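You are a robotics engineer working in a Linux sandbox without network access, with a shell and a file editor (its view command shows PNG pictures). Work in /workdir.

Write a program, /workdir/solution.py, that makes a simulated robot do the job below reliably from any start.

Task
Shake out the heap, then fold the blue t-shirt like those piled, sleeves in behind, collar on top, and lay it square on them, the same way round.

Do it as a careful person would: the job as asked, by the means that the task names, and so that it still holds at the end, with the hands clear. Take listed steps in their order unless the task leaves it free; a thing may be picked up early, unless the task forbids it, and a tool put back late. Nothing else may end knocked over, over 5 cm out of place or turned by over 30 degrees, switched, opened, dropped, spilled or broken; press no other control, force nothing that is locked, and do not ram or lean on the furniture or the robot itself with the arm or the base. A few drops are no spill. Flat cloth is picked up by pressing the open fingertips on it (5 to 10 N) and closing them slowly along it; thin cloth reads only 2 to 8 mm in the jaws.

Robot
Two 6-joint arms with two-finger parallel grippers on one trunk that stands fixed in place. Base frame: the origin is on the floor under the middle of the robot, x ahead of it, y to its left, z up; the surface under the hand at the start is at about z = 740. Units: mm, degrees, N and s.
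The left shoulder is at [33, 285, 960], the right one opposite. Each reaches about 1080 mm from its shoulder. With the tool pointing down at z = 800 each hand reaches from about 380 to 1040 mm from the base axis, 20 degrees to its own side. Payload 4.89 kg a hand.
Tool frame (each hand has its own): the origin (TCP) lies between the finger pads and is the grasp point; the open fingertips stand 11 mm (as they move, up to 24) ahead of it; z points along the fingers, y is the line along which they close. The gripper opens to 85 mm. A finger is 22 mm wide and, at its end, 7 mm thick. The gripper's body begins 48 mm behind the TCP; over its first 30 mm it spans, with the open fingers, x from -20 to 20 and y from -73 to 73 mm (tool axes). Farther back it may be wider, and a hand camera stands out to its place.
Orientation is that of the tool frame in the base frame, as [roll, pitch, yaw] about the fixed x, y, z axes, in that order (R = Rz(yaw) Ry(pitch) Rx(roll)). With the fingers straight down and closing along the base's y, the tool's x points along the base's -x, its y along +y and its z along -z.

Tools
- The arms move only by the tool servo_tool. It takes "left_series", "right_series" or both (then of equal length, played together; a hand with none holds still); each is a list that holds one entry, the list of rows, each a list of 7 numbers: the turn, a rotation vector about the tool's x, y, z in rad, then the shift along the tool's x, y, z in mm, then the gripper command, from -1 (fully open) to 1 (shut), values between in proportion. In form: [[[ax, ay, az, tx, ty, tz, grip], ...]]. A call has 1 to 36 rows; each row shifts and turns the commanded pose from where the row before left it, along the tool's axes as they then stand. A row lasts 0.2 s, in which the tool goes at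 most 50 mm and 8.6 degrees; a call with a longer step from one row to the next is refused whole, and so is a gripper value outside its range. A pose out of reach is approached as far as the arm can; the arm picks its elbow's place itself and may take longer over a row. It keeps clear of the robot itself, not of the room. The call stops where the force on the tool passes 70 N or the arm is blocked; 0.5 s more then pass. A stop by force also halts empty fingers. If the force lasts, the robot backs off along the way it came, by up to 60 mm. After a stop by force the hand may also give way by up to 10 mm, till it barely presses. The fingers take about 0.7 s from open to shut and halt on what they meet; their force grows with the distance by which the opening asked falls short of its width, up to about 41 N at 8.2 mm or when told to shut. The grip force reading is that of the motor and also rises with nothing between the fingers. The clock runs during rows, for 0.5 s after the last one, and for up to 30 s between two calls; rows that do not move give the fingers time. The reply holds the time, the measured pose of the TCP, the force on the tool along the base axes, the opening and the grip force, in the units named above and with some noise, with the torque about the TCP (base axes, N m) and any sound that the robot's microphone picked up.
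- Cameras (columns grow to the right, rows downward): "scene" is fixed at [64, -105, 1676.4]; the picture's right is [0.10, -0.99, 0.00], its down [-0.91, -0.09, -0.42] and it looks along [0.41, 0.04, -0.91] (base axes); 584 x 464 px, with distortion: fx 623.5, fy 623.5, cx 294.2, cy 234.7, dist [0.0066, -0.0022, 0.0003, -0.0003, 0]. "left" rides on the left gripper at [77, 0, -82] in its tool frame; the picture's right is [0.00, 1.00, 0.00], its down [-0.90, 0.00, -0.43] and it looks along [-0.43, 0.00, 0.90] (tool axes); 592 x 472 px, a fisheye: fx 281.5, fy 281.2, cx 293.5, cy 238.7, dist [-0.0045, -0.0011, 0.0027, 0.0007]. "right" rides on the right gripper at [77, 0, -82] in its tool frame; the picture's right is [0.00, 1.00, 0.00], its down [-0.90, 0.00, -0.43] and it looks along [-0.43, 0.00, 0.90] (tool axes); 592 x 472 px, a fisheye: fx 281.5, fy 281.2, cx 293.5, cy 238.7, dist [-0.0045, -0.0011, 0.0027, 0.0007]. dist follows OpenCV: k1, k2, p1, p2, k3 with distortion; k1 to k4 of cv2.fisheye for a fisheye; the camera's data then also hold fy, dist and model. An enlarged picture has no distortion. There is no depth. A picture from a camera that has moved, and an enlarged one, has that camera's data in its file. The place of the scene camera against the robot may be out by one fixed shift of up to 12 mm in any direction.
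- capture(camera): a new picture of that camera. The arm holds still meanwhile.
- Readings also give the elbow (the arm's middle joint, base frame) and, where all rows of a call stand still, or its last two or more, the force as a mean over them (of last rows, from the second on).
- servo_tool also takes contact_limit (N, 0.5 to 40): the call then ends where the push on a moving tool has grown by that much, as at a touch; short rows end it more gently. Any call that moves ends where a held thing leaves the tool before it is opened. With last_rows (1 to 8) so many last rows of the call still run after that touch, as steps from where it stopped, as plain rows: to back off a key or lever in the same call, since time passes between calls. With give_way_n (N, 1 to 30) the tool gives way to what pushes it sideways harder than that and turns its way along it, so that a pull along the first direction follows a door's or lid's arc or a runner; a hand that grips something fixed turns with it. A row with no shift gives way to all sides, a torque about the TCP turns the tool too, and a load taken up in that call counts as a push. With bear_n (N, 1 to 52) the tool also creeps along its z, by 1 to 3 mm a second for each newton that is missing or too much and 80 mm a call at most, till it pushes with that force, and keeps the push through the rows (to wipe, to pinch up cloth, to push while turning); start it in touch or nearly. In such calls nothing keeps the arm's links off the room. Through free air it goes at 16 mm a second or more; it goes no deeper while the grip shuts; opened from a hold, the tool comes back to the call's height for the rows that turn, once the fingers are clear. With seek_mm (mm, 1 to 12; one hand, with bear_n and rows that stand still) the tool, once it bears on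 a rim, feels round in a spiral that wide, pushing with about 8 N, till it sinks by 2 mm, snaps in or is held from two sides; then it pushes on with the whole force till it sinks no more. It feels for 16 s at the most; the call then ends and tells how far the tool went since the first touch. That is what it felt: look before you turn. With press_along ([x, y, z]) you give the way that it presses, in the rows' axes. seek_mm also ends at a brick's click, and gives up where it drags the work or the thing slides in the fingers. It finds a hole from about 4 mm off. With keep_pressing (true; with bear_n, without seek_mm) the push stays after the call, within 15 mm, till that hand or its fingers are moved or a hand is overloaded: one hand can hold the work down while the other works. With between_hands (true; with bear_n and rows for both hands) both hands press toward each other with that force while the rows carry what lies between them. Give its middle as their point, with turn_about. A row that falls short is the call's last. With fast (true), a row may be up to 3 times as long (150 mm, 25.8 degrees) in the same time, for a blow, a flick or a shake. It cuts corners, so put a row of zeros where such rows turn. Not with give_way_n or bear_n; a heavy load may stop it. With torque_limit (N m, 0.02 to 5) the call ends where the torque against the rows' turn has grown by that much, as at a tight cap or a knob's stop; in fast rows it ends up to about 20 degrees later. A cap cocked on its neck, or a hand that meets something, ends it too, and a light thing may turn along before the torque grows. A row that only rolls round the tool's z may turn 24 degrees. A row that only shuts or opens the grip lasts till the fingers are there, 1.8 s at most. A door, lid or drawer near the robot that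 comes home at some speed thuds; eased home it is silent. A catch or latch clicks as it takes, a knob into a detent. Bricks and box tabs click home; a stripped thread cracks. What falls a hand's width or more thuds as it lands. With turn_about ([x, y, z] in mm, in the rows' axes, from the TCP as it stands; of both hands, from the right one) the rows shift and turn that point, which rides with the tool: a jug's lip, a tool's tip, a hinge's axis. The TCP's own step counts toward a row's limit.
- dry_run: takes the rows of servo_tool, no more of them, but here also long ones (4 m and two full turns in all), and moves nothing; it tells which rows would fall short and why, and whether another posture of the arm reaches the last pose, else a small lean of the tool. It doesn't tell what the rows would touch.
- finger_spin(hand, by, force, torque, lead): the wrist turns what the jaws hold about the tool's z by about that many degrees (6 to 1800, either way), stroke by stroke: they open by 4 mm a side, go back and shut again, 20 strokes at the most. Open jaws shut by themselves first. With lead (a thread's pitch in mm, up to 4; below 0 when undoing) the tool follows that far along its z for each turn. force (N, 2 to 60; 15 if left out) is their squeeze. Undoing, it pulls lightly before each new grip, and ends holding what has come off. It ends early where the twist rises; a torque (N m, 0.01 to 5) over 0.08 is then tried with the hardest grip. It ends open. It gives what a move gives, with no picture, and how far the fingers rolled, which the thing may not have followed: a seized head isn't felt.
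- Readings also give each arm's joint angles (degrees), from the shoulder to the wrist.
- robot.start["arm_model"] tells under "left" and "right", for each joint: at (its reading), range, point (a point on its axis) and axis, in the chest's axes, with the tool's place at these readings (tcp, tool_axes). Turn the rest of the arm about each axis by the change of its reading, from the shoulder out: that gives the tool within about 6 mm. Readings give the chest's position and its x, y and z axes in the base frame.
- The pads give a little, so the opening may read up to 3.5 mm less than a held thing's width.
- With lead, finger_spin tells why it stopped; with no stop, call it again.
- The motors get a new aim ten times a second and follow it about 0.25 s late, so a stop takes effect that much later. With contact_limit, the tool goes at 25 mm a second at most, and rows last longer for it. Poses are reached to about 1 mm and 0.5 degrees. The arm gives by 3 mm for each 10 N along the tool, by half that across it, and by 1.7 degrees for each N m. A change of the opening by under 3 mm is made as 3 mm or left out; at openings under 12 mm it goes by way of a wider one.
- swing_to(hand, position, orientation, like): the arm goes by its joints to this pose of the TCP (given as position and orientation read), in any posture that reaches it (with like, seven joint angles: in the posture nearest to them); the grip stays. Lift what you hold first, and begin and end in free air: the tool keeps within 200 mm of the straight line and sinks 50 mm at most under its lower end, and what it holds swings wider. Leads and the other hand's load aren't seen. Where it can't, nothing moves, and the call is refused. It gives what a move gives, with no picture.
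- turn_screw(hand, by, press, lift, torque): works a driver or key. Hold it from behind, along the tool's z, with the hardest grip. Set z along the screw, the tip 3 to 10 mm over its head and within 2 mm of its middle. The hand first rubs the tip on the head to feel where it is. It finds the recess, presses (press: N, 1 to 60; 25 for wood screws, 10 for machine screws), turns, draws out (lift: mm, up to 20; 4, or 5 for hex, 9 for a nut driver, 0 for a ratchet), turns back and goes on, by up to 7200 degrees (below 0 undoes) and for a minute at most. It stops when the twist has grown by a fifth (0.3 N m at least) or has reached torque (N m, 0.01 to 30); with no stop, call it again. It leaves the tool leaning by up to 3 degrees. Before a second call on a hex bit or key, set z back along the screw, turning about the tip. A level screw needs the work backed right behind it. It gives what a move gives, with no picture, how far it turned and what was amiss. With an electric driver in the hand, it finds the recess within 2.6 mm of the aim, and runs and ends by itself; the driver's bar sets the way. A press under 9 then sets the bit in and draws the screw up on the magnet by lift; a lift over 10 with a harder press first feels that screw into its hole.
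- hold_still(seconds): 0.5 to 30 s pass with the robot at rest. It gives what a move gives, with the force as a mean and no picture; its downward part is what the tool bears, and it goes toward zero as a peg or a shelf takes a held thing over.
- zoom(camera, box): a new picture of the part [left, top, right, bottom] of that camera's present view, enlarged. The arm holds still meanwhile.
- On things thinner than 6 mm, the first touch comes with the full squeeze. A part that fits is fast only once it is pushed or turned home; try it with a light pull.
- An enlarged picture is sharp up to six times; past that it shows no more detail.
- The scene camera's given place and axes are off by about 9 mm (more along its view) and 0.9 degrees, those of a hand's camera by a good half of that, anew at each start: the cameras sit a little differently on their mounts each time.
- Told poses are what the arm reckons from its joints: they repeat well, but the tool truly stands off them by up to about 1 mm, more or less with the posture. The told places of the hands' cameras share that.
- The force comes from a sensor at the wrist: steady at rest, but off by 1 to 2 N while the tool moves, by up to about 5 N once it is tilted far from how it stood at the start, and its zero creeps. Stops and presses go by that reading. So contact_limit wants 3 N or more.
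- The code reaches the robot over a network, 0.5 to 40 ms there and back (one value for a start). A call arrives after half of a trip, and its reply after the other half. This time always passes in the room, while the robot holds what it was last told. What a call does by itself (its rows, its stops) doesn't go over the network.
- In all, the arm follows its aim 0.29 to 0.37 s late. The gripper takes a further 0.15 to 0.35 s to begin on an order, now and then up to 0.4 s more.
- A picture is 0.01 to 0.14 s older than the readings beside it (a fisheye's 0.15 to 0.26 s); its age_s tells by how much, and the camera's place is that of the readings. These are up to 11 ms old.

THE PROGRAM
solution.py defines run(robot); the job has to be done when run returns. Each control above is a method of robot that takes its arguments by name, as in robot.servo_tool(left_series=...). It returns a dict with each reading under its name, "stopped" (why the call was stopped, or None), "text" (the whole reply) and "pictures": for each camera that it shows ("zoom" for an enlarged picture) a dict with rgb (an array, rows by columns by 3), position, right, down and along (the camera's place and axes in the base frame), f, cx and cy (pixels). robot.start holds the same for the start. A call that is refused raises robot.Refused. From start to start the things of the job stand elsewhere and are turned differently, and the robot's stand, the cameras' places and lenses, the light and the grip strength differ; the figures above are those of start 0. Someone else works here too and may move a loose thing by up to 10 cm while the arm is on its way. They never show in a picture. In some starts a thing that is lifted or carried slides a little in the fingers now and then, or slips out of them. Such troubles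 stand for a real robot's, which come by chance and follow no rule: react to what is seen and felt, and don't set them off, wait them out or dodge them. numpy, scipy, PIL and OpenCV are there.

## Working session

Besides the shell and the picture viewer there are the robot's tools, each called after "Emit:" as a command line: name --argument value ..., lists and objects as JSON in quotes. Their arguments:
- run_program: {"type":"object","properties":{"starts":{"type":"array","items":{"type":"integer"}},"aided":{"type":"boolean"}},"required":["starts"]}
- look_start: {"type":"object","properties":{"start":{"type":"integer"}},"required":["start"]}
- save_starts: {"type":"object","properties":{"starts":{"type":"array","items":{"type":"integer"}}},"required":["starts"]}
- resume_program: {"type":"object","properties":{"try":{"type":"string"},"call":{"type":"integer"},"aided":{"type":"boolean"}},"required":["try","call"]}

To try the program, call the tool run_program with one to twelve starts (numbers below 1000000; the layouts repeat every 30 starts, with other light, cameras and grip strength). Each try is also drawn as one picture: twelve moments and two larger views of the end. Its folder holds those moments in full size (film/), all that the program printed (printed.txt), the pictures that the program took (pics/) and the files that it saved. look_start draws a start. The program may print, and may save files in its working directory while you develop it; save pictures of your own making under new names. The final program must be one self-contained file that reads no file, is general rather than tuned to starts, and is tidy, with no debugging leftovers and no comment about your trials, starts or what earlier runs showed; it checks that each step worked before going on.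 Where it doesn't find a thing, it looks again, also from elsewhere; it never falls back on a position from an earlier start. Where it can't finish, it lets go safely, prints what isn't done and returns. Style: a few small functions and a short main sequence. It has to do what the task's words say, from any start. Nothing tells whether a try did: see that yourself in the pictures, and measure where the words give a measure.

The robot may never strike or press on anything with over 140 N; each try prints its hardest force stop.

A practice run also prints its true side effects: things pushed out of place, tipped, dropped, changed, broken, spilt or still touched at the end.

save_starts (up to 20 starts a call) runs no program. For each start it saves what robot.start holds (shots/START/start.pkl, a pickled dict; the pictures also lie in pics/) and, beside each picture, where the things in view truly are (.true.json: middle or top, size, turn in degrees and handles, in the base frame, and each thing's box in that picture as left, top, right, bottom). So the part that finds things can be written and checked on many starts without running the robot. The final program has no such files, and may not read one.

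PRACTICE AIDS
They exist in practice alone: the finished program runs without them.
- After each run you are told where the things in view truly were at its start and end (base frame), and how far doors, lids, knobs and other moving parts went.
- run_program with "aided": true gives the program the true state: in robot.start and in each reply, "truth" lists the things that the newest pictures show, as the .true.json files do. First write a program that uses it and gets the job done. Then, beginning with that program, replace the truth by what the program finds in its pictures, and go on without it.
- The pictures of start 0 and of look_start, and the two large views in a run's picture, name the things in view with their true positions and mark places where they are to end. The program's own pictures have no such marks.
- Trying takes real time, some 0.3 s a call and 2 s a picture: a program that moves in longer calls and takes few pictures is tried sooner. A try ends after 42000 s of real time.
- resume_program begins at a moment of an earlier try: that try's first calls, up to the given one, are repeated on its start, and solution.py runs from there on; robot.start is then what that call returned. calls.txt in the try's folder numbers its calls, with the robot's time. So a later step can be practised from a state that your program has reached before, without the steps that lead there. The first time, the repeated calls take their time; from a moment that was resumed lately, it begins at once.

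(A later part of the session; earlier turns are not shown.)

```bash
cd /workdir; cat dev/p5_main.py; cat dev/p4_do.py
```

```text
# ---------------------------------------------------------------- choosing the next step

def finish(arms, bench, shirt):
    """Lay the packet on the pile and see whether it lies square there; None if it is not neat enough to go there."""
    packet, step = close_look(arms, bench, shirt.points.mean(0)), None
    tell_strip(packet); note("neat", packet.neat(FOLD - 2))  #DBG
    print(f"Folded to {packet.length:.0f} by {packet.widths.mean():.0f} mm, hem {packet.hem:.0f} mm below the collar.")
    if packet.neat(FOLD - 2) and packet.hem < 112:
        top = smooth(arms, lay_on_pile(arms, bench, packet), packet)
        print(f"On the pile it is turned by {top.turn:.0f} degrees and ends {top.short:.0f} mm before the far edge.")
        snap(arms, "end", ("scene",))  #DBG
        step = "pile" if top.neat() and not loose_shirt(arms.pictures(), bench, bench.pile.top) else "astray"
        for p in (above(RIGHT, bench.pile.centre, 90), {RIGHT: pose(RIGHT, bench.pile.centre + [90, -200], TABLE + 170, 90)}):  #DBG
            arms.go(p); snap(arms, "turned", (RIGHT,))  #DBG
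    arms.go(look_poses(bench))
    return step


def fold_strip(arms, bench, shirt):
    """Fold the strip in half if it is neat, else let its far side fall open again; None if it is no strip."""
    strip = Strip(shirt)
    tell_strip(strip); note("neat", strip.neat(HEM[1] + 8))  #DBG
    if strip.neat(HEM[1] + 8):
        fold_in_half(arms, bench, strip)
        return "half"
    if strip.length > 600:
        spread_by_side(arms, bench, {h: shirt.tip(h, lambda p: p @ [-1, SIDE[h]]) for h in HANDS})
        return "near side"


def fold_side(arms, bench, flank, last):
    """The step for a shirt that lies flat with its collar to the left; None if it is out of reach."""
    face_up = flank.lettering > 200
    if last == "near side" and not face_up and flank.sleeve() is not None:
        crease = flank.crease()
        if crease is not None and reachable(bench, {RIGHT: flank.hem_corner()}):
            fold_far_side(arms, bench, flank, crease)
            return "far side"
    shoulder, hem = (WIDTH / 2 - 3, WIDTH / 2 - 12) if face_up else (176, 140)
    points = {LEFT: flank.shoulder(shoulder), RIGHT: flank.hem(hem)}
    if reachable(bench, points):
        spread_by_side(arms, bench, points, 0, -flank.out)
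        return "near side" if face_up else "side"


def spread_by_flank(arms, bench, shirt, done):
    """The step for a shirt of which a shoulder can be made out; None if there is none."""
    flanks = [f for f in shirt.flanks() if f.score > (0.6 if done[-1] == "side" and f.far() else 0.69)]
    tell(shirt)  #DBG
    if flanks and flanks[0].up @ unit(105) < 0:
        shake_by_tip(arms, bench, shirt, -flanks[0].up - [0.3, 0])
        return "tip"
    flanks = [f for f in flanks if f.up @ unit(105) > 0]
    for f in flanks:
        if f.far() and f.score > 0.69 and f.square() and (step := fold_side(arms, bench, f, done[-1])):
            return step
    choices = [({LEFT: f.shoulder(out), RIGHT: f.hem_corner()}, 54) for out in (160, 125) for f in flanks]
    if done[-1] == "ends":
        choices += [(shirt.near_side(range(30, 85, 6)), 0), (shirt.near_side(range(90, 150, 6)), 54)]
    for points, slant in choices:
        if done[-3:] != ["side"] * 3 and points and reachable(bench, points):
            spread_by_side(arms, bench, points, slant)
            return "side"


def start_over(arms, bench, shirt):
    """Hang the shirt from its left end, where the collar should be, so that its folds and twists fall out."""
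    shake_by_tip(arms, bench, shirt, unit(90), 1)
    return "heap"


def open_out(arms, bench, shirt, done):
    """The step for a shirt in no known shape: it is shaken out by its tips."""
    (axis, extent), last = shirt.axis(), done[-1]
    stuck = done[-3:] == ["ends"] * 3 or done[-3:].count("side") > 1
    if last == "tip" and (extent > 520 or done[-2:] == ["tip"] * 2):
        spread_by_ends(arms, bench, shirt, {LEFT: axis, RIGHT: -axis})
        return "ends"
    if last in ("ends", "side") and extent > 620 and shirt.area > 160000 and not stuck:
        way = 1 if last == "ends" else -1
        spread_by_ends(arms, bench, shirt, {LEFT: unit(90 + 24 * way), RIGHT: unit(-90 + 25 * way)})
        return "ends"
    if last in ("heap", "tip"):
        shake_by_tip(arms, bench, shirt, axis if last == "tip" else -axis)
        return "tip"
    return start_over(arms, bench, shirt)


def begin(arms, bench, pics, done):
    """Shake the shirt out from wherever it lies; it is looked for from high up too."""
    heap = loose_shirt(pics, bench, TABLE + 55)
    if not heap:
        arms.go(high_poses(VIEWS[len(done) % 3]))
        heap = loose_shirt(arms.pictures(), bench, TABLE + 55)
    if heap:
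        shake_heap(arms, bench, heap)
    elif "half" in done:
        take_off_pile(arms, bench, ((-60, 70), (40, 70), (-60, 0))[len(done) % 3])
    else:
        raise Trouble("the shirt is not in view")
    return "heap"


def advance(arms, bench, done):
    """Look at the shirt and do what its state calls for. Gives the name of that step."""
    pics, last = arms.pictures(), done[-1]
    shirt = loose_shirt(pics, bench)
    note("=== look", done, *(("extent", shirt.axis()[1], "area", len(shirt.points) * 4) if shirt else ()))  #DBG
    if not shirt or shirt.axis()[1] < 360 or last in ("survey", "astray", "trouble"):
        return begin(arms, bench, pics, done)
    if last == "half":
        return finish(arms, bench, shirt) or start_over(arms, bench, shirt)
    return (last == "far side" and fold_strip(arms, bench, shirt)
            or done[-6:] != ["side"] * 6 and spread_by_flank(arms, bench, shirt, done)
            or open_out(arms, bench, shirt, done))


def recover(arms, bench):
    for _ in range(3):
        try:
            return put_down(arms, bench)
        except Trouble as why:
            print("While letting go:", why)
            note("TROUBLE2", why)  #DBG


def run(robot):
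    robot, t0 = Logged(robot), time.time()  #DBG
    arms, bench, done, troubles = Arms(robot), None, ["survey"], 0
    for steps_left in range(STEPS, 0, -1):
        if done[-1] == "pile" or troubles == 5 or done[-1] == "astray" and steps_left < 9:
            break
        if time.time() - t0 > LIMIT + (3500 if done[-1] in ("near side", "far side", "half") else 0) or done[-1] == "astray" and not REDO:  #DBG
            snap(arms, "timeout", HANDS); break  #DBG
        try:
            bench = bench or survey(arms, VIEWS[troubles % 3])
            note(bench.near, bench.far, bench.left, bench.pile.centre, bench.pile.angle, bench.pile.left)  #DBG
            done.append(advance(arms, bench, done))
            troubles = 0
        except Trouble as why:
            print("Looking again:", why)
            note("TROUBLE", why); snap(arms, "trouble", ("scene",))  #DBG
            troubles += 1
            if bench:
                done += ["trouble"] * (troubles > 1)
                recover(arms, bench)
    note("finished", done, time.time() - t0)  #DBG
    print("Steps:", ", ".join(done))
    print({"pile": "The shirt lies folded on the pile.",
           "astray": "Not done: the shirt is folded, but it does not lie square on the pile."}
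          .get(done[-1], "Not done: the shirt is not folded and laid on the pile."))


# ---------------------------------------------------------------- handling

def look_poses(bench):
    """Both cameras look down on the free part of the table, each from its own end."""
    middle = (max(bench.near, 330) + bench.far) / 2 - 40
    y = bench.pile.left + 170
    return {LEFT: pose(LEFT, (min(middle, 780), bench.left - 210), TABLE + 340, -90),
            RIGHT: pose(RIGHT, (min(middle, farthest(RIGHT, y, 790)), y), TABLE + 340, 90),
            "grip": dict.fromkeys(HANDS, OPEN)}


def high_poses(x):
    """Both cameras look over the whole table."""
    return {h: pose(h, (x, 260 * SIDE[h]), TABLE + 460, 0) for h in HANDS} | {"grip": dict.fromkeys(HANDS, OPEN)}


def above(hand, xy, yaw):
    """The pose that puts this hand's camera over xy."""
    return {hand: pose(hand, xy + CAMERA * unit(yaw), TABLE + 360, yaw)}


def calibrate(arms, hand, xy):
    """Find how the camera sits on its mount: its error changes sign when the hand makes half a turn."""
    plans = []
    for yaw in (90 * SIDE[hand], -90 * SIDE[hand]):
        arms.go(above(hand, xy, yaw))
        plans.append(plan([arms.picture(hand)], TABLE + 30))
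    error = offset(*plans, xy) / 2
    note("mount", hand, error)  #DBG
    if np.abs(error).max() < 16:
        arms.mount[hand] += arms.tool(hand)[1].inv().apply([*error, 0])


def aside(bench):
    """The right hand out of the left one's way."""
    return {RIGHT: pose(RIGHT, (max(bench.pile.centre[0], 600), bench.pile.centre[1] - 80), TABLE + 380, 0)}


def survey(arms, x):
    """Find table, pile and shirt from high up, and calibrate the cameras on them."""
    arms.go(high_poses(x))
    pics = arms.pictures()
    bench = Bench(pics)
    arms.corner = np.array([bench.far, bench.left])
    heap = Shirt(pics, bench, TABLE + 55).points.mean(0)
    arms.go(aside(bench))
    calibrate(arms, LEFT, heap)
    arms.go({LEFT: look_poses(bench)[LEFT]})
    calibrate(arms, RIGHT, bench.pile.centre)
    bench.pile = Pile(arms.picture(RIGHT), bench.pile.centre)
    arms.go(look_poses(bench))
    return bench


def let_go(arms, hands, slide, *after, rise=4):
    """Open a little, slide off the cloth, which brushes its edge flat, and rise."""
    ends = {h: (p[:2] + slide, p[2] + rise, p[3]) for h in hands for p in [arms.pose[h]]}
    arms.go({"grip": dict.fromkeys(hands, 30.0)}, dict(arms.poses(ends), step=25),
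            arms.poses({h: (xy - slide / 3, z + 80, yaw) for h, (xy, z, yaw) in ends.items()}), *after)


def touch_height(p, opening):
    """How far above a surface this pose stands when its lowest fingertip touches."""
    x, y = np.abs(attitude(p).as_matrix()[2, :2])
    return 11 * x + opening / 2 * y - tips_back(opening)


def tips_back(opening):
    """How far the fingertips have drawn back at this opening."""
    return max(opening - 12, 0) ** 2 / 410


def press(arms, aims, force):
    """Feel for the surface under each aim; gives the poses that push on it with this force."""
    rest = {h: arms.force(h)[2] for h in aims}
    aims = {h: raised(p, -6 * GIVE) for h, p in aims.items()}
    feeling = list(aims)
    for _ in range(10):
        arms.go({h: aims[h] for h in feeling}, {}, {})
        push = {h: arms.force(h)[2] - rest[h] for h in feeling}
        note("press", *[f"{h} {aims[h][2]:.1f} {push[h]:.1f}" for h in feeling])  #DBG
        aims |= {h: raised(aims[h], GIVE * (push[h] - force)) for h in feeling}
        feeling = [h for h in feeling if not 2.5 < push[h] < 2 * force]
        if not feeling:
            break
    return aims


def jaw_shift(p, opening, first, inward, ledge):
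    """The shift of a pose that keeps its fingertips on a surface while the jaws go from `first` to this opening.

    The fingertip on the side of `inward` stays where it is, so that the cloth there is not dragged;
    the other one runs `ledge` lower."""
    jaws = unit(p[3] + 90)
    jaws *= 0.65 if inward is None else np.sign(jaws @ inward)
    heel = ledge / (max(opening, 30) + 7)
    return np.r_[jaws * (first - opening) / 2, -tips_back(opening) - heel * opening / 2, 0, jaws * np.degrees(heel)]


def pinch(arms, spots, z=TABLE + 2, bite=BITE, inward=None, ledge=0.0, least=THIN, meanwhile=()):
    """Press the open fingertips on the cloth at each hand's (xy, yaw) and close them along it.

    With a `ledge` the outer fingertip takes up the edge of the lowest layer too.
    A hand that holds no more than `least` tries again with a wider bite."""
    spots = {h: (xy, level_yaw(h, xy, yaw)) for h, (xy, yaw) in spots.items()}

    def over(height):
        return arms.poses({h: (xy, z + height, yaw) for h, (xy, yaw) in spots.items()}, level=height < 60)

    def closing(p, opening):
        return jaw_shift(p, opening, bite, inward, ledge)

    for bite, height, force in ((bite, 100, 8), (min(bite + 14, 84), 30, 10), (min(bite + 24, 84), 30, 10)):
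        arms.go(dict(over(height), grip=dict.fromkeys(spots, bite), **dict(meanwhile)), dict(over(14), step=70), {})
        aims = {h: raised(p + closing(p, bite), touch_height(p, 0)) for h, p in over(0).items()}
        pressed = {h: p - closing(p, bite) for h, p in press(arms, aims, force).items()}
        try:
            arms.go(*[{h: p + closing(p, opening) for h, p in pressed.items()} | {"grip": dict.fromkeys(spots, opening)}
                      for opening in (*np.linspace(bite, 13, int(bite / 6)), 0.0)], {})
        except Trouble as why:
            print("Shutting the fingers where they stand:", why)
            arms.go({h: raised(arms.pose[h], 2) for h in spots} | {"grip": dict.fromkeys(spots, 0.0)}, {}, {})
        spots = {h: spot for h, spot in spots.items() if not arms.holds(h, least)}
        if not spots:
            return
    raise Trouble("the pinch took too little cloth")


def pinch_pair(arms, points, inward=None):
    """Pinch with both hands so that both ridges run along the line between them."""
    line = (bearing(points[LEFT] - points[RIGHT]) + 90) % 360 - 90
    at_edge = points[LEFT][1] > arms.corner[1] - 100 and abs(line - 90) > 25
    pinch(arms, {LEFT: (points[LEFT], -90 if at_edge else line - 180), RIGHT: (points[RIGHT], line)}, inward=inward)
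    return Hold(arms, {LEFT: -180, RIGHT: 0})


class Hold:
    """Both hands on the cloth: the line between them is carried about as one."""

    def __init__(self, arms, yaw=None):
        left, right = arms.pose[LEFT], arms.pose[RIGHT]
        self.centre, self.z = (left + right)[:2] / 2, (left + right)[2] / 2
        self.span, self.angle = np.linalg.norm((left - right)[:2]), (bearing(left - right) + 90) % 360 - 90
        self.arms, self.yaw = arms, yaw or {h: arms.pose[h][3] - self.angle for h in HANDS}

    def to(self, centre=None, z=None, step=90, **changes):
        """A leg to a new place."""
        vars(self).update(changes)
        self.centre = self.centre if centre is None else np.asarray(centre, float)
        self.z = self.z if z is None else z
        half = unit(self.angle) * self.span / 2
        places = {h: (self.centre + SIDE[h] * half, self.z, self.angle + self.yaw[h]) for h in HANDS}
        return dict(self.arms.poses(places), step=step)

    def go(self, *legs):
        self.arms.go(*legs)
        if not all(self.arms.holds(h) for h in HANDS):
            raise Trouble("the cloth slipped from the fingers")

    def lift(self, centre, z, angle=90):
        start, turn = np.r_[self.centre, self.z + 50], angle - self.angle
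        legs = [self.to(z=self.z + 50)]
        for share in (0.33, 0.67, 1):
            place = start + (np.r_[centre, z] - start) * [share, share, min(1, 1.25 * share)]
            legs.append(self.to(place[:2], place[2], angle=angle - turn * (1 - share)))
        return legs

    def pull(self):
        return (self.arms.force(RIGHT) - self.arms.force(LEFT))[:2] @ unit(self.angle) / 2

    def stretch(self, most):
        """Draw the hands apart until the cloth between them is taut."""
        slack = self.pull()
        while self.span < most and self.pull() - slack < TAUT:
            step = 35 if self.pull() - slack < 0.6 else 15
            self.go(self.to(self.centre - unit(self.angle) * step / 2, span=self.span + step))
            note("stretch", self.span, self.pull(), slack)  #DBG

    def shake(self):
        z = self.z
        return [self.to(z=z + rise, step=130) for rise in (110, 0, 110, 0)]


def berth(bench, span):
    """The y of a hold's middle and its span, so that it fits between the pile and the table's end."""
    first, last = bench.pile.left + 55, bench.left - 20
    span = min(span, last - first)
    return first + np.clip((last - first - span - 45) * 0.6, 0, 30) + span / 2, span


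def trail(arms, bench, way):
    """Shake what the left hand holds and draw it out over the table, to the far left (way 1) or back (-1)."""
    if way > 0:
        start = max(bench.near + 170, 450), bench.pile.left + 170
        end = min(bench.far - 110, 930), bench.left - 120
    else:
        start = min(bench.far - 130, farthest(LEFT, bench.left - 120, 815)), bench.left - 120
        end = max(bench.near + 55, 380), bench.pile.left + 70
    start, end, held = np.r_[start, TABLE + 800], np.r_[end, TABLE + 18], arms.pose[LEFT]
    course = bearing(way * (end - start))
    yaw = course - 180 * (abs(held[3] - course) > 90)

    def through(a, b, shares, yaws):
        return [arms.poses({LEFT: (p[:2], p[2], np.interp(s, (0, 1), yaws))})
                for s in shares for p in [a + (b - a) * s]]

    rise = through(held[:3] + [0, 0, 60], start, (0, 0.35, 0.7, 1), (held[3], yaw))
    shake = [{LEFT: raised(rise[-1][LEFT], -drop), "step": 130} for drop in (260, 0, 260, 0, 0, 0)]
    arms.go(*rise, *shake)
    if not arms.holds(LEFT):
        raise Trouble("the cloth slipped from the fingers")
    arms.go(*through(start, end, (0.3, 0.6, 0.9, 1), (yaw, yaw)))
    let_go(arms, [LEFT], 15 * way * unit(course), {LEFT: look_poses(bench)[LEFT]} if way < 0 else {}, look_poses(bench))


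def shake_heap(arms, bench, shirt):
    """Take the top of the heap in the left hand and shake it out."""
    xy = shirt.middle()
    yaw = heading(LEFT, xy)
    for height in (84, 50):
        arms.go({LEFT: pose(LEFT, xy, TABLE + height + 100, yaw), "grip": {LEFT: 58.0}} | aside(bench),
                {LEFT: pose(LEFT, xy, TABLE + height, yaw), "step": 50}, {"grip": {LEFT: 0.0}})
        if arms.holds(LEFT):
            break
    else:
        pinch(arms, {LEFT: (xy, yaw)}, TABLE + 10)
    trail(arms, bench, 1)


def shake_by_tip(arms, bench, shirt, way, course=-1):
    """Take the tip that lies farthest along `way` in the left hand, shake the shirt out by it and trail it."""
    xy = shirt.tip(LEFT, lambda p: p @ way)
    yaw = -90 if xy[1] > bench.left - 100 else (bearing(xy - shirt.points.mean(0)) + 120) % 180 - 120
    note("tip", xy, yaw)  #DBG
    pinch(arms, {LEFT: (xy, yaw)}, meanwhile=aside(bench))
    trail(arms, bench, course)


def spread(arms, bench, hold, start, end, slant):
    """Lift what both hands hold, stretch and shake it, and lay it flat moving from x = start to x = end.

    The left hand keeps `slant` farther out than the right."""
    way, angle = np.sign(end - start), bearing([slant, 650])
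    y, hold.span = berth(bench, hold.span - (30 if way > 0 else 0))
    hold.go(*hold.lift((min(start, farthest(RIGHT, bench.pile.left + 170, 930)), y), TABLE + DROP, angle))
    hold.stretch(780)
    taut, middle = hold.span, hold.centre
    y, span = berth(bench, taut * unit(angle)[1])
    slope = min(DROP, abs(end - start) / 1.06 + 16)
    hold.go(hold.to(middle + 45 * unit(angle), span=taut - 90), *hold.shake(), hold.to(middle, span=taut),
            *hold.shake()[:2], hold.to((start, y), span=span / unit(angle)[1], step=45), hold.to(),
            hold.to(z=TABLE + slope, step=45), hold.to((end - way * 45, y), TABLE + 58, step=65),
            hold.to((end, y), TABLE + 16, step=35))
    let_go(arms, HANDS, np.array([22 * way, 0]), look_poses(bench))


def spread_by_ends(arms, bench, shirt, ways):
    """Spread the shirt by the tips that lie farthest along each hand's way; they end at the far edge."""
    ends = {h: shirt.tip(h, lambda p: p @ ways[h]) for h in HANDS}
    note("ends", ends)  #DBG
    right = min(bench.far - 112, farthest(RIGHT, bench.pile.left + 60, 965))
    left = min(bench.far - 112, farthest(LEFT, bench.left - 30, 1000), right + 130)
    end = (left + right) / 2
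    spread(arms, bench, pinch_pair(arms, ends), max(end - DROP - 50, 320 + left - end), end, left - right)


def reachable(bench, points):
    return all(p is not None and bench.workable(p) and radius(h, p) < 1005 for h, p in points.items())


def spread_by_side(arms, bench, points, slant=0, inward=None):
    """Spread the shirt by a shoulder and the hem, so that this side ends folded at the near edge."""
    note("side", points, slant)  #DBG
    end = max(bench.near + 48 + slant / 2, 350 - slant / 4)
    start = min(bench.far - 55 - slant / 2, farthest(RIGHT, bench.pile.left + 85, 990) + slant / 2, end + DROP + 30)
    spread(arms, bench, pinch_pair(arms, points, inward), start, end, slant)


def fold_far_side(arms, bench, flank, crease):
    """Turn the far side of the face-down shirt over onto its back."""
    yaw = bearing(crease[0] - crease[1])
    out, yaws = unit(yaw - 90), {LEFT: yaw - 180, RIGHT: yaw}
    points = {LEFT: flank.sleeve(), RIGHT: flank.hem_corner()}
    note("far side", points)  #DBG
    pinch(arms, {h: (points[h], yaws[h]) for h in HANDS}, inward=-out)
    start = {h: arms.pose[h] for h in HANDS}
    flap = {h: (p[:2] - crease[0]) @ out - WIDTH + {LEFT: 2, RIGHT: ROLL}[h] for h, p in start.items()}
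    landing = {LEFT: TABLE + 19, RIGHT: TABLE + 15}
    arms.go(*[dict(arms.poses({h: (p[:2] - out * share * 2 * flap[h], landing[h] + rise * flap[h],
                                   p[3] + share * (yaws[h] - p[3])) for h, p in start.items()}), step=40)
              for share, rise in ((0.03, 0.1), (0.25, 0.48), (0.5, 0.8), (0.8, 0.42), (1, 0))])
    let_go(arms, HANDS, -55 * out, look_poses(bench), rise=-2)


def fold_in_half(arms, bench, strip):
    """Draw the strip within reach by its hem and turn its lower half over onto the upper."""
    up, side = strip.up, strip.widths[1] / 2 - 30
    points = {h: strip.shirt.last_cloth(strip.place(-SIDE[h] * side, strip.length - 80), -up, 17) for h in HANDS}
    note("half", points)  #DBG
    pinch(arms, {h: (p, bearing(up) - 90) for h, p in points.items()}, TABLE + 3, 46, up, ledge=2.5, least=3.4)
    hold, collar = Hold(arms), strip.collar
    held = (collar - hold.centre) @ up
    hang = held - FOLD - ROLL
    limit = ARM_BASE[RIGHT][1] + np.sqrt(max(880 ** 2 - (collar[0] - side - ARM_BASE[RIGHT][0]) ** 2, 0))
    collar = collar - up * max(collar[1] - max(min(limit, 320), bench.pile.left + LENGTH + 45), 0)
    hold.go(hold.to(z=hold.z + 45, span=hold.span + 6, step=45),
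            hold.to(collar - up * (FOLD + 150), TABLE + hang, step=70), hold.to(collar - up * FOLD, step=70), {})
    note("collar due", collar, "held", held, "hang", hang)  #DBG
    collar = Shirt(arms.pictures(), bench).neck(collar - up * 200, up)
    note("collar seen", collar)  #DBG
    end = collar - up * (FOLD - hang - 4)
    hold.go(hold.to(end - up * (hang - 50), TABLE + hang - 45, step=45), hold.to(end - up * 40, TABLE + 65, step=45),
            hold.to(end, TABLE + 18, step=30))
    clear = {RIGHT: pose(RIGHT, end + across(up) * side - up * 190, TABLE + 200, 20)}
    let_go(arms, HANDS, 55 * up, clear, look_poses(bench), rise=-5)


def close_look(arms, bench, xy):
    """Measure the pile and the packet at xy, each from straight above."""
    arms.go(above(RIGHT, bench.pile.centre, -90), above(LEFT, xy + [0, 50], -90))
    bench.pile = Pile(arms.picture(RIGHT), bench.pile.centre)
    return Packet(arms.picture(LEFT), bench)


def pinch_packet(arms, packet):
    """Pinch the shoulders of the face-down packet together with the hem that lies on them."""
    inner = max(np.clip(packet.hem + 12, 72, 104), packet.hem + 4)
    bite, side = min(inner - 6, 84), min(packet.widths[0], WIDTH + 10) / 2 - 24
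    points = {h: packet.place(-SIDE[h] * side, inner - bite / 2) for h in HANDS}
    note("pins", points, "hem", packet.hem, "inner", inner, "bite", bite)  #DBG
    arms.go({LEFT: pose(LEFT, points[LEFT] + [40, 40], TABLE + 250, -20)})
    pinch(arms, {h: (p, bearing(packet.up) - 90) for h, p in points.items()}, TABLE + 7, bite, -packet.up, 7.0, 6.0)
    snap(arms, "pinched", HANDS)  #DBG
    return Hold(arms)


def lay_on_pile(arms, bench, packet):
    """Lift the packet by its collar end and draw it face up over the pile's near edge onto the pile.

    A short packet stops short of the far edge, so that its top half can be drawn out afterwards."""
    pile, hold = bench.pile, pinch_packet(arms, packet)
    note("pile", pile.centre, pile.angle, pile.length, pile.width)  #DBG
    up, (down, leftward) = unit(pile.angle), turned(packet.collar - hold.centre, -bearing(packet.up))
    angle = pile.angle + 90 - np.degrees(np.arcsin(unit(hold.angle) @ packet.up))
    fold, hang = pile.centre - up * pile.length / 2 + across(up) * leftward, packet.length - down
    start = fold - up * np.clip(fold[0] - hold.span / 2 * up[1] - 215, 30, 70)
    short = np.clip(1.5 * (LENGTH - packet.length), 0, 24) - 10
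    end, z = fold + up * (pile.length - short - down), pile.top + hang
    hold.go(hold.to(z=hold.z + 40, step=40, span=hold.span + 4),
            hold.to(hold.centre - packet.up * 170, z - 15, step=70),
            *hold.lift(start, z + 45, angle)[1:], hold.to(), hold.to())
    hold.go(hold.to(z=z - 27, step=25), hold.to(fold + up * 10, z - 33, step=28),
            hold.to(end - up * 65, pile.top + 66, step=45), hold.to(end, pile.top + 34, step=19),
            hold.to(z=pile.top + 24))
    snap(arms, "landed", HANDS)  #DBG
    ends = arms.poses({h: (within(h, p[:2] + up * (down + 20), 1036), pile.top + 16, p[3])
                       for h, p in arms.pose.items()})
    arms.go({"grip": dict.fromkeys(HANDS, 30.0)},
            dict({h: raised(p, touch_height(p, 30)) for h, p in ends.items()}, step=20))
    arms.go(arms.poses({h: (p[:2], pile.top + 110, p[3]) for h, p in arms.pose.items()}),
            hold.to(end - up * 60, pile.top + 220) | {"grip": dict.fromkeys(HANDS, OPEN)},
            {LEFT: look_poses(bench)[LEFT]}, above(RIGHT, pile.centre, -90))
    return Top(arms.picture(RIGHT), pile)


def stroke(arms, pile, path):
    """Feel for the shirt on the pile at the first (pose, opening) of the right hand's path, and follow the path."""
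    first, opening = path[0]
    arms.go({RIGHT: raised(first, 90), "grip": {RIGHT: opening}}, {RIGHT: raised(first, 18), "step": 65}, {})
    rest = arms.force(RIGHT)[2]
    press(arms, {RIGHT: first}, 7)
    rise = arms.measured(RIGHT)[2] - first[2] + 1.5 * GIVE * (arms.force(RIGHT)[2] - rest - 5)
    note("stroke", first, "rise", rise)  #DBG
    arms.go(*[{RIGHT: raised(p, rise), "grip": {RIGHT: opening}, "step": 12} for p, opening in path], {})
    snap(arms, "stroked", (RIGHT,))  #DBG
    arms.go({RIGHT: raised(arms.pose[RIGHT], 25), "step": 25}, {RIGHT: raised(arms.pose[RIGHT], 90)},
            above(RIGHT, pile.centre, -90) | {"grip": {RIGHT: OPEN}})
    return Top(arms.picture(RIGHT), pile)


def uncurl(arms, top, side):
    """Open the fingers behind a side of the collar that has turned over: one holds the cloth, one flips the collar."""
    xy, up = top.place(72, side * 80), unit(top.angle)
    p = pose(RIGHT, xy + 36 * up, top.pile.top + 13, level_yaw(RIGHT, xy + 36 * up, top.angle - 90), level=True)
    p = raised(p, touch_height(p, 0))
    return stroke(arms, top.pile, [(p + jaw_shift(p, gap, OPEN, -up, -2), gap) for gap in np.linspace(13, OPEN, 9)])


def draw_out(arms, top, hem, distance):
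    """Press the open fingertips on the collar, just clear of the hem under it, and draw it forward."""
    start, up = top.place(PRINT - np.clip(hem - 10, 40, 62), 0), unit(top.angle)
    yaw = level_yaw(RIGHT, start + distance * up, top.angle)
    ends = [pose(RIGHT, start + d * up, top.pile.top + z, yaw, level=True) for d, z in ((0, 9), (distance, 7))]
    return stroke(arms, top.pile, [(raised(p, touch_height(p, OPEN)), OPEN) for p in ends])


def smooth(arms, top, packet):
    """Lay the collar flat where it has turned over, and draw the top half out to the pile's far edge."""
    for side in (1, -1, 1, -1):
        if top.in_place(60) and top.curl(side) > CURLED:
            top = uncurl(arms, top, side)
    for allowed, more in ((-6, np.clip(LENGTH - packet.length, 5, 16)), (17, 0)):
        if top.in_place(60) and top.flat() and top.short > allowed:
            top = draw_out(arms, top, packet.hem, np.clip(top.short + more, 10, 22))
    return top


def take_off_pile(arms, bench, shift):
    """Pinch the shirt that lies on the pile, `shift` from its middle, and draw it out over the table."""
    xy = np.maximum(bench.pile.centre + turned(shift, bench.pile.angle), [510, -np.inf])
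    arms.go({RIGHT: pose(RIGHT, (max(xy[0] - 100, 480), xy[1] - 330), TABLE + 380, 0)})
    pinch(arms, {LEFT: (xy, heading(LEFT, xy))}, bench.pile.top + 4)
    trail(arms, bench, 1)


def put_down(arms, bench):
    """After trouble: lay down whatever is still held, over the free part of the table, and go back to look."""
    held = [h for h in HANDS if arms.holds(h) and arms.pose[h][2] > TABLE + 40]
    free = [h for h in HANDS if h not in held]
    if free:
        arms.go({"grip": dict.fromkeys(free, 40.0)},
                arms.poses({h: (p[:2], max(p[2], TABLE + 150), p[3]) for h in free for p in [arms.pose[h]]}))
    if held == [LEFT]:
        arms.go(aside(bench))
        return trail(arms, bench, 1)
    if held:
        y = bench.pile.left + 130
        apart = np.linalg.norm((arms.pose[LEFT] - arms.pose[RIGHT])[:2]) if LEFT in held else np.inf
        ys = {RIGHT: y, LEFT: min(y + apart, bench.left - 100)}
        x = max(bench.near + 150, 450)
        arms.go(arms.poses({h: ((x, ys[h]), TABLE + 480, -90 * SIDE[h]) for h in HANDS}),
                arms.poses({h: ((min(x + 330, 880), ys[h]), TABLE + 20, -90 * SIDE[h]) for h in held}))
        return let_go(arms, held, np.array([15, 0]), look_poses(bench))
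    arms.go(look_poses(bench))
```

```bash
cd /workdir; ls -ld --time-style=full-iso runs/039* runs/040*; for r in runs/039* runs/040*; do echo $r; ls --time-style=full-iso -lt $r | head -4; ls --time-style=full-iso -ltr $r/pics | sed -n '2p;$p'; tail -1 $r/calls.txt; grep -h Steps $r/printed.txt; done 2>&1 | cut -c1-250; ls -l --time-style=full-iso dev/sol_040.py dev/bak039 | head
```

```text
drwxr-xr-x 4 agent agent 4096 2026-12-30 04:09:56.200432125 +0000 runs/039_start125
drwxr-xr-x 4 agent agent 4096 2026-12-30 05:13:55.648259700 +0000 runs/039_start128
drwxr-xr-x 4 agent agent 4096 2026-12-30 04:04:23.236447078 +0000 runs/039_start131
drwxr-xr-x 4 agent agent 4096 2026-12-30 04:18:33.936408874 +0000 runs/039_start136
drwxr-xr-x 4 agent agent 4096 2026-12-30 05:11:00.356267572 +0000 runs/039_start141
drwxr-xr-x 4 agent agent 4096 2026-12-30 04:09:57.972432046 +0000 runs/039_start143
drwxr-xr-x 4 agent agent 4096 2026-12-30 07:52:03.095833629 +0000 runs/040_start124
drwxr-xr-x 4 agent agent 4096 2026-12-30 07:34:11.383881759 +0000 runs/040_start126
drwxr-xr-x 4 agent agent 4096 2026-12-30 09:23:31.855587135 +0000 runs/040_start133
drwxr-xr-x 4 agent agent 4096 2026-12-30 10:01:08.951485771 +0000 runs/040_start137
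drwxr-xr-x 4 agent agent 4096 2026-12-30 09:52:02.071510331 +0000 runs/040_start138
drwxr-xr-x 4 agent agent 4096 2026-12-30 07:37:21.575873217 +0000 runs/040_start147
runs/039_start125
total 34860
drwxr-xr-x 2 agent agent    4096 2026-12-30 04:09:56.176432126 +0000 film
-rw-r--r-- 1 agent agent   13083 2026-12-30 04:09:01.193512450 +0000 log.txt
-rw-r--r-- 1 agent agent     111 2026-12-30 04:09:01.193512450 +0000 printed.txt
-rw-r--r-- 1 agent agent 305633 1970-01-01 00:00:00.000000000 +0000 146_right.png
-rw-r--r-- 1 agent agent    268 1970-01-01 00:00:00.000000000 +0000 000_left.json
120 237.7 s servo_tool
Steps: survey, heap, tip, ends, side, side, near side, far side, half, pile
runs/039_start128
total 38388
drwxr-xr-x 2 agent agent    4096 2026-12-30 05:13:55.620259701 +0000 film
-rw-r--r-- 1 agent agent   22995 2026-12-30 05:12:49.805359011 +0000 log.txt
-rw-r--r-- 1 agent agent     172 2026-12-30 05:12:49.805359011 +0000 printed.txt
-rw-r--r-- 1 agent agent 391890 1970-01-01 00:00:00.000000000 +0000 216_right.png
-rw-r--r-- 1 agent agent    269 1970-01-01 00:00:00.000000000 +0000 000_left.json
180 380.3 s capture
Steps: survey, heap, tip, ends, side, side, near side, far side, half, heap, tip, ends, ends, tip, ends, side, side
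runs/039_start131
total 35700
drwxr-xr-x 2 agent agent    4096 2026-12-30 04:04:23.216447079 +0000 film
-rw-r--r-- 1 agent agent   13538 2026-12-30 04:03:09.440450392 +0000 log.txt
-rw-r--r-- 1 agent agent     287 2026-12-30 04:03:09.440450392 +0000 printed.txt
-rw-r--r-- 1 agent agent 344033 1970-01-01 00:00:00.000000000 +0000 146_right.png
-rw-r--r-- 1 agent agent    270 1970-01-01 00:00:00.000000000 +0000 000_left.json
119 226.4 s servo_tool
Steps: survey, heap, tip, ends, side, side, near side, far side, half, pile
runs/039_start136
total 36612
drwxr-xr-x 2 agent agent    4096 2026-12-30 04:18:33.916408875 +0000 film
-rw-r--r-- 1 agent agent   14234 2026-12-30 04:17:26.033607501 +0000 log.txt
-rw-r--r-- 1 agent agent     117 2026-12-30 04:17:26.033607501 +0000 printed.txt
-rw-r--r-- 1 agent agent 331816 1970-01-01 00:00:00.000000000 +0000 155_right.png
-rw-r--r-- 1 agent agent    271 1970-01-01 00:00:00.000000000 +0000 000_left.json
128 245.1 s servo_tool
Steps: survey, heap, tip, ends, ends, side, side, near side, far side, half, pile
runs/039_start141
total 42472
drwxr-xr-x 2 agent agent    4096 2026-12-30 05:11:00.328267573 +0000 film
-rw-r--r-- 1 agent agent   23805 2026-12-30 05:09:11.216545613 +0000 log.txt
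-rw-r--r-- 1 agent agent     353 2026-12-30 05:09:11.216545613 +0000 printed.txt
-rw-r--r-- 1 agent agent 418586 1970-01-01 00:00:00.000000000 +0000 222_right.png
-rw-r--r-- 1 agent agent    269 1970-01-01 00:00:00.000000000 +0000 000_left.json
186 386.4 s capture
Steps: survey, heap, tip, ends, side, side, near side, far side, half, heap, tip, ends, tip, ends, tip, ends, side, side
runs/039_start143
total 35012
drwxr-xr-x 2 agent agent    4096 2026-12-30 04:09:57.956432046 +0000 film
-rw-r--r-- 1 agent agent   12993 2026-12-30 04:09:00.875280863 +0000 log.txt
-rw-r--r-- 1 agent agent     111 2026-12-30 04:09:00.875280863 +0000 printed.txt
-rw-r--r-- 1 agent agent 324357 1970-01-01 00:00:00.000000000 +0000 145_right.png
-rw-r--r-- 1 agent agent    269 1970-01-01 00:00:00.000000000 +0000 000_left.json
119 228.5 s servo_tool
Steps: survey, heap, tip, ends, side, side, near side, far side, half, pile
runs/040_start124
total 1392
drwxr-xr-x 2 agent agent    4096 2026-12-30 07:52:03.059833631 +0000 film
-rw-r--r-- 1 agent agent     259 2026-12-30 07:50:57.352087170 +0000 printed.txt
drwxr-xr-x 2 agent agent    4096 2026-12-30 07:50:51.205601938 +0000 pics
-rw-r--r-- 1 agent agent 320150 1970-01-01 00:00:00.000000000 +0000 151_right.png
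-rw-r--r-- 1 agent agent    272 1970-01-01 00:00:00.000000000 +0000 000_left.json
123 251.8 s servo_tool
Steps: survey, heap, tip, ends, side, side, near side, far side, near side, far side, half, pile
runs/040_start126
total 1128
drwxr-xr-x 2 agent agent    4096 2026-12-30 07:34:11.359881760 +0000 film
-rw-r--r-- 1 agent agent     238 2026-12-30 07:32:57.727885066 +0000 printed.txt
drwxr-xr-x 2 agent agent    4096 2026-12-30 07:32:48.214018750 +0000 pics
-rw-r--r-- 1 agent agent 361113 1970-01-01 00:00:00.000000000 +0000 133_right.png
-rw-r--r-- 1 agent agent    270 1970-01-01 00:00:00.000000000 +0000 000_left.json
108 210.6 s servo_tool
Steps: survey, heap, tip, ends, side, side, near side, far side, half, pile
runs/040_start133
total 1296
drwxr-xr-x 2 agent agent    4096 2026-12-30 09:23:31.819587137 +0000 film
-rw-r--r-- 1 agent agent     469 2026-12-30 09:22:16.253725698 +0000 printed.txt
drwxr-xr-x 2 agent agent    4096 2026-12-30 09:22:11.238651157 +0000 pics
-rw-r--r-- 1 agent agent 419338 1970-01-01 00:00:00.000000000 +0000 270_right.png
-rw-r--r-- 1 agent agent    269 1970-01-01 00:00:00.000000000 +0000 000_left.json
229 491.0 s servo_tool
Steps: survey, heap, tip, ends, side, side, near side, far side, near side, side, near side, far side, half, astray, heap, tip, ends, side, side, near side, far side, half, pile
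runs/040_start137
total 1216
drwxr-xr-x 2 agent agent    4096 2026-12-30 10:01:08.911485773 +0000 film
-rw-r--r-- 1 agent agent     697 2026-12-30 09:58:46.731188070 +0000 printed.txt
drwxr-xr-x 2 agent agent    4096 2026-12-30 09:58:38.671255567 +0000 pics
-rw-r--r-- 1 agent agent 426393 1970-01-01 00:00:00.000000000 +0000 345_right.png
-rw-r--r-- 1 agent agent    267 1970-01-01 00:00:00.000000000 +0000 000_left.json
301 603.9 s servo_tool
Steps: survey, heap, tip, ends, ends, side, ends, side, ends, side, ends, side, ends, side, ends, side, trouble, heap, tip, ends, side, tip, ends, side, near side, far side, half, pile
runs/040_start138
total 1348
drwxr-xr-x 2 agent agent    4096 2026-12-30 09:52:02.039510333 +0000 film
-rw-r--r-- 1 agent agent     425 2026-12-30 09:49:31.379520590 +0000 printed.txt
drwxr-xr-x 2 agent agent    4096 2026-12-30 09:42:28.673935800 +0000 pics
-rw-r--r-- 1 agent agent 368744 1970-01-01 00:00:00.000000000 +0000 319_right.png
-rw-r--r-- 1 agent agent    267 1970-01-01 00:00:00.000000000 +0000 000_left.json
285 584.7 s servo_tool
Steps: survey, heap, tip, ends, side, side, near side, side, near side, side, near side, side, near side, side, ends, ends, tip, ends, side, side, side, side, side, side, tip, ends, side, side
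runs/040_start147
total 1316
drwxr-xr-x 2 agent agent    4096 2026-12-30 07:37:21.559873218 +0000 film
-rw-r--r-- 1 agent agent     237 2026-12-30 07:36:14.752696301 +0000 printed.txt
drwxr-xr-x 2 agent agent    4096 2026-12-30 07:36:06.698952654 +0000 pics
-rw-r--r-- 1 agent agent 406223 1970-01-01 00:00:00.000000000 +0000 132_right.png
-rw-r--r-- 1 agent agent    269 1970-01-01 00:00:00.000000000 +0000 000_left.json
107 209.6 s servo_tool
Steps: survey, heap, tip, ends, side, side, near side, far side, half, pile
-rw-r--r-- 1 agent agent 60466 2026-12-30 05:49:03.096686699 +0000 dev/sol_040.py

dev/bak039:
total 68
-rw-r--r-- 1 agent agent  9301 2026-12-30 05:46:38.026962633 +0000 p1_arms.py
-rw-r--r-- 1 agent agent 12275 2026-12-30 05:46:38.027227813 +0000 p2_see.py
-rw-r--r-- 1 agent agent 11843 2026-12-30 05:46:38.027413851 +0000 p3_shirt.py
-rw-r--r-- 1 agent agent 21892 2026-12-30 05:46:38.027566353 +0000 p4_do.py
-rw-r--r-- 1 agent agent  6756 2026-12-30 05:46:38.027741422 +0000 p5_main.py
```

```bash
cd /workdir; cat dev/m9.py; cat dev/mall.sh; for f in p1_arms p2_see p3_shirt p4_do p5_main; do diff dev/bak040/$f.py dev/$f.py; done
```

```text
# kinematic check of all handling steps on every layout, with made-up cloth
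import sys,os,glob,pickle; sys.path[:0]=['/workdir','/workdir/dev']; os.chdir('/tmp')
import solution as S, numpy as np, types
from mock import Mock
S.press=lambda arms,aims,f:(arms.go(aims),aims)[1]
S.snap=lambda *a:0
S.note=lambda *a:0
S.Arms.holds=lambda s,h,least=0: s.opening[h]==0
NS=types.SimpleNamespace
PILE=S.Pile
def bench(s):
    S.Pile=PILE; return pickle.load(open(f'/workdir/dev/cache/bench{s}.pkl','rb'))
def strip(collar,up,L):
    st=NS(length=L,up=up,collar=collar,widths=np.array([280,280]),place=lambda o,d:collar-d*up+o*S.across(up))
    st.shirt=NS(last_cloth=lambda p,u,i:p+u*(80-i)); return st
S.Arms.pictures=lambda s:0
def stretch(self,most):
    self.go(self.to(self.centre - S.unit(self.angle) * (self.true-self.span) / 2, span=self.true))
S.Hold.stretch=stretch
rec={}
old=S.let_go
def let_go(arms,hands,slide,*after,**k):
    rec['p']={h:arms.pose[h][:2].copy() for h in hands}; old(arms,hands,slide,*after,**k)
S.let_go=let_go
oldp=S.pinch
def pinch(arms,spots,*a,**k):
    oldp(arms,spots,*a,**k)
    if V: print('     pinch',{h:(S.np.round(arms.pose[h]).astype(int).tolist(),round(spots[h][1]),round(S.radius(h,spots[h][0]))) for h in spots})
S.pinch=pinch
V='v' in sys.argv[1] if __name__=='__main__' else 0
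def say(*a):
    if V: print(*a)
if __name__=='__main__':
  what=sys.argv[1]
  for s in map(int,sys.argv[2:]):
   try:
    b=bench(s); m=Mock(s); m.bench=b; a=S.Arms(S.Logged(m)); a.corner=np.array([b.far,b.left]); print('==',s,b.near,b.far,b.left,round(b.pile.left))
    a.go({h: S.pose(h, (540, 260 * S.SIDE[h]), S.TABLE + 460, 0) for h in S.HANDS}); a.go(S.look_poses(b)); pl=b.pile.left
    P=b.pile; S.Pile=lambda *a:P
    def ends(e): S.spread_by_ends(a,b,NS(tip=lambda h,sc:e[h]),None); say('  ends',{h:p.round() for h,p in rec['p'].items()},m.t); return rec['p']
    if 'h' in what:
        heap=[t for t in m.start['truth'] if 'works' in t['name']][0]
        c=np.mean(np.array(heap['own_corners'])[:,:2],0) if 'own_corners' in heap else None
        a.go({h: S.pose(h, (540, 260 * S.SIDE[h]), S.TABLE + 460, 0) for h in S.HANDS}); a.go(S.aside(b))
        for yaw in (90,-90): a.go(S.above('left',np.array(heap.get('middle',c))[:2],yaw))
        a.go({'left':S.look_poses(b)['left']})
        for yaw in (-90,90): a.go(S.above('right',P.centre,yaw))
        a.go(S.look_poses(b))
        S.shake_heap(a,b,NS(middle=lambda:c)); say('  heap',c.round(),m.t)
        tipxy=np.array([max(b.near+170,450),pl+170])*.8+.2*rec['p']['left']
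        S.shake_by_tip(a,b,NS(tip=lambda h,sc:tipxy,points=((tipxy+rec['p']['left'])/2)[None]),None); say('  tip',tipxy.round(),m.t)
        S.Hold.true=760
        p=ends({'right':rec['p']['left'].copy(),'left':np.array([min(b.far-110,900),b.left-90])})
        p=ends({'right':p['right']-[5,0],'left':p['left']-[250,0]})
        S.Hold.true=650; t=m.t
        q=p['right']*.41+p['left']*.59-[410,0]; q[0]=max(q[0],b.near+22,345)
        S.spread_by_side(a,b,{'right':p['right']-[5,0],'left':q},54); say('   -> side',{h:q.round() for h,q in rec['p'].items()},round(m.t-t,1))
        S.spread_by_side(a,b,{'left':p['left']-[130,0],'right':np.array([max(p['right'][0]-400,b.near+30,350),p['right'][1]+170])}); say('   -> side H',round(m.t-t,1))
    if 'f' in what:
        S.Hold.true=645; t=m.t; xc=max(b.near+48,350); y,sp=S.berth(b,645)
        S.spread_by_side(a,b,{'left':np.array([xc+300,y+310]),'right':np.array([xc+340,y-310])},0,np.array([-1.,0])); p=rec['p']
        say('   -> near side',{h:q.round() for h,q in p.items()},round(m.t-t,1)); t=m.t
        collar=p['left']+[113,45]; place=lambda o,d:collar-np.stack([o,d],-1)
        F=NS(match=NS(place=place),side=-1,shirt=NS(depth=np.full(S.GRID.shape[:2],50),bench=b),hem_corner=lambda:place(-214,661))
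        F.sleeve=lambda:S.Flank.sleeve(F)
        S.fold_far_side(a,b,F,place(np.array([138,138]),np.array([50,650])))
        say('   -> far side',F.sleeve()-collar,round(m.t-t,1)); t=m.t
        def col(start,up): rec['c']=start+200*up; return rec['c']
        S.Shirt=lambda *a:NS(neck=col)
        S.fold_in_half(a,b,strip(collar,S.unit(90),684))
        say('   -> half',rec['c'].round(),round(m.t-t,1)); t=m.t
        a.go(S.above('right', P.centre, -90), S.above('left', rec['c']-[0,130], -90))
        def top(pic,pile): return NS(pile=P,angle=P.angle,short=25,in_place=lambda s:1,curl=lambda s:99,flat=lambda:1,place=lambda u,l:P.centre+S.turned([u-25,l],P.angle))
        S.Top=top; S.Arms.picture=lambda s,c:0
        pk=strip(rec['c'],S.unit(90),370); pk.hem=78; S.smooth(a,S.lay_on_pile(a,b,pk),pk); say('   -> pile',round(m.t-t,1))
        a.go(S.above('right',P.centre,90)); a.go({'right': S.pose('right', P.centre + [90, -200], S.TABLE + 170, 90)}); a.go(S.look_poses(b))
        for sh in ((-60, 70), (40, 70), (-60, 0)): S.take_off_pile(a,b,sh)
   except S.Trouble as e: print('   TROUBLE',e)
cd /workdir; w=$1; shift
(python dev/m9.py $w $(seq 0 14) > /tmp/a.txt 2>&1 &  python dev/m9.py $w $(seq 15 29) > /tmp/b.txt 2>&1; wait); cat /tmp/a.txt /tmp/b.txt | grep -v -e '^   ->' -e '^   sides' -e '^   pile' -e '^  heap' -e '^  tip' -e '^  ends' | awk '/^==/{h=$0;next} /^ flank/{f=$0;next} {if(h)print h; h=""; print f, $0}' | cut -c1-230
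124a125,128
>     def far(self):
>         """Whether this is the far side of a shirt whose collar lies to the left."""
>         return self.side == -1 and self.up[1] > 0.85
> 
157c161,162
<         halves = np.polyval(line, 50), (self.corner.place(self.side * HEM[0], 650) - ends[1]) @ self.out - HEM[0]
---
>         halves = (np.polyval(line, 50) - collar_middle(up, -self.side * left, np.polyval(line, 50) - WIDTH / 2),
>                   (self.corner.place(self.side * HEM[0], 650) - ends[1]) @ self.out - HEM[0])
159c164
<         note("crease", np.array(halves), wave)  #DBG
---
>         note("crease", np.array(halves), wave, "by flank", np.polyval(line, 50))  #DBG
160a166,172
> 
> 
> def collar_middle(up, aside, due):
>     """Midway between the collar's two tips, sought either side of `due`; 0 if they don't stand out there."""
>     tips = [aside[np.argsort(np.where(np.abs(aside - due - out) < 50, up, -np.inf))[-8:]].mean() for out in (-75, 75)]
>     note("tips", tips[1] - tips[0], np.mean(tips))  #DBG
>     return np.mean(tips) if 120 < tips[1] - tips[0] < 180 and abs(np.mean(tips)) < 42 else 0.0
95c95
<     the other one runs `ledge` lower. Near the trunk the hand is drawn in, not pushed out over the table."""
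---
>     the other one runs `ledge` lower."""
97,100c97
<     if inward is None:
<         jaws *= -0.65 if p[0] < 560 and jaws[0] > 0.4 else 0.65
<     else:
<         jaws *= np.sign(jaws @ inward)
---
>     jaws *= 0.65 if inward is None else np.sign(jaws @ inward)
122,123c119,124
<         arms.go(*[{h: p + closing(p, opening) for h, p in pressed.items()} | {"grip": dict.fromkeys(spots, opening)}
<                   for opening in (*np.linspace(bite, 13, int(bite / 6)), 0.0)], {})
---
>         try:
>             arms.go(*[{h: p + closing(p, opening) for h, p in pressed.items()} | {"grip": dict.fromkeys(spots, opening)}
>                       for opening in (*np.linspace(bite, 13, int(bite / 6)), 0.0)], {})
>         except Trouble as why:
>             print("Shutting the fingers where they stand:", why)
>             arms.go({h: raised(arms.pose[h], 2) for h in spots} | {"grip": dict.fromkeys(spots, 0.0)}, {}, {})
231,232c232,233
< def shake_by_tip(arms, bench, shirt, way):
<     """Take the tip that lies farthest along `way` in the left hand and shake the shirt out by it."""
---
> def shake_by_tip(arms, bench, shirt, way, course=-1):
>     """Take the tip that lies farthest along `way` in the left hand, shake the shirt out by it and trail it."""
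237c238
<     trail(arms, bench, -1)
---
>     trail(arms, bench, course)
288,289c289,291
<     flap = {h: (p[:2] - crease[0]) @ out - WIDTH + ROLL for h, p in start.items()}
<     arms.go(*[dict(arms.poses({h: (p[:2] - out * share * 2 * flap[h], TABLE + 15 + rise * flap[h],
---
>     flap = {h: (p[:2] - crease[0]) @ out - WIDTH + {LEFT: 2, RIGHT: ROLL}[h] for h, p in start.items()}
>     landing = {LEFT: TABLE + 19, RIGHT: TABLE + 15}
>     arms.go(*[dict(arms.poses({h: (p[:2] - out * share * 2 * flap[h], landing[h] + rise * flap[h],
50c50
<     flanks = [f for f in shirt.flanks() if f.score > 0.69]
---
>     flanks = [f for f in shirt.flanks() if f.score > (0.6 if done[-1] == "side" and f.far() else 0.69)]
57c57
<         if f.side == -1 and f.square() and f.up[1] > 0.85 and (step := fold_side(arms, bench, f, done[-1])):
---
>         if f.far() and f.score > 0.69 and f.square() and (step := fold_side(arms, bench, f, done[-1])):
63c63
<         if points and reachable(bench, points):
---
>         if done[-3:] != ["side"] * 3 and points and reachable(bench, points):
67a68,73
> def start_over(arms, bench, shirt):
>     """Hang the shirt from its left end, where the collar should be, so that its folds and twists fall out."""
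>     shake_by_tip(arms, bench, shirt, unit(90), 1)
>     return "heap"
> 
> 
71c77
<     stuck = done[-3:] == ["ends"] * 3 or done[-6:] == ["side"] * 6
---
>     stuck = done[-3:] == ["ends"] * 3 or done[-3:].count("side") > 1
79,80c85,88
<     shake_by_tip(arms, bench, shirt, axis if last == "tip" else unit(195) if done.count("tip") % 3 == 2 else -axis)
<     return "tip"
---
>     if last in ("heap", "tip"):
>         shake_by_tip(arms, bench, shirt, axis if last == "tip" else -axis)
>         return "tip"
>     return start_over(arms, bench, shirt)
106c114
<         return finish(arms, bench, shirt) or begin(arms, bench, pics, done)
---
>         return finish(arms, bench, shirt) or start_over(arms, bench, shirt)
```

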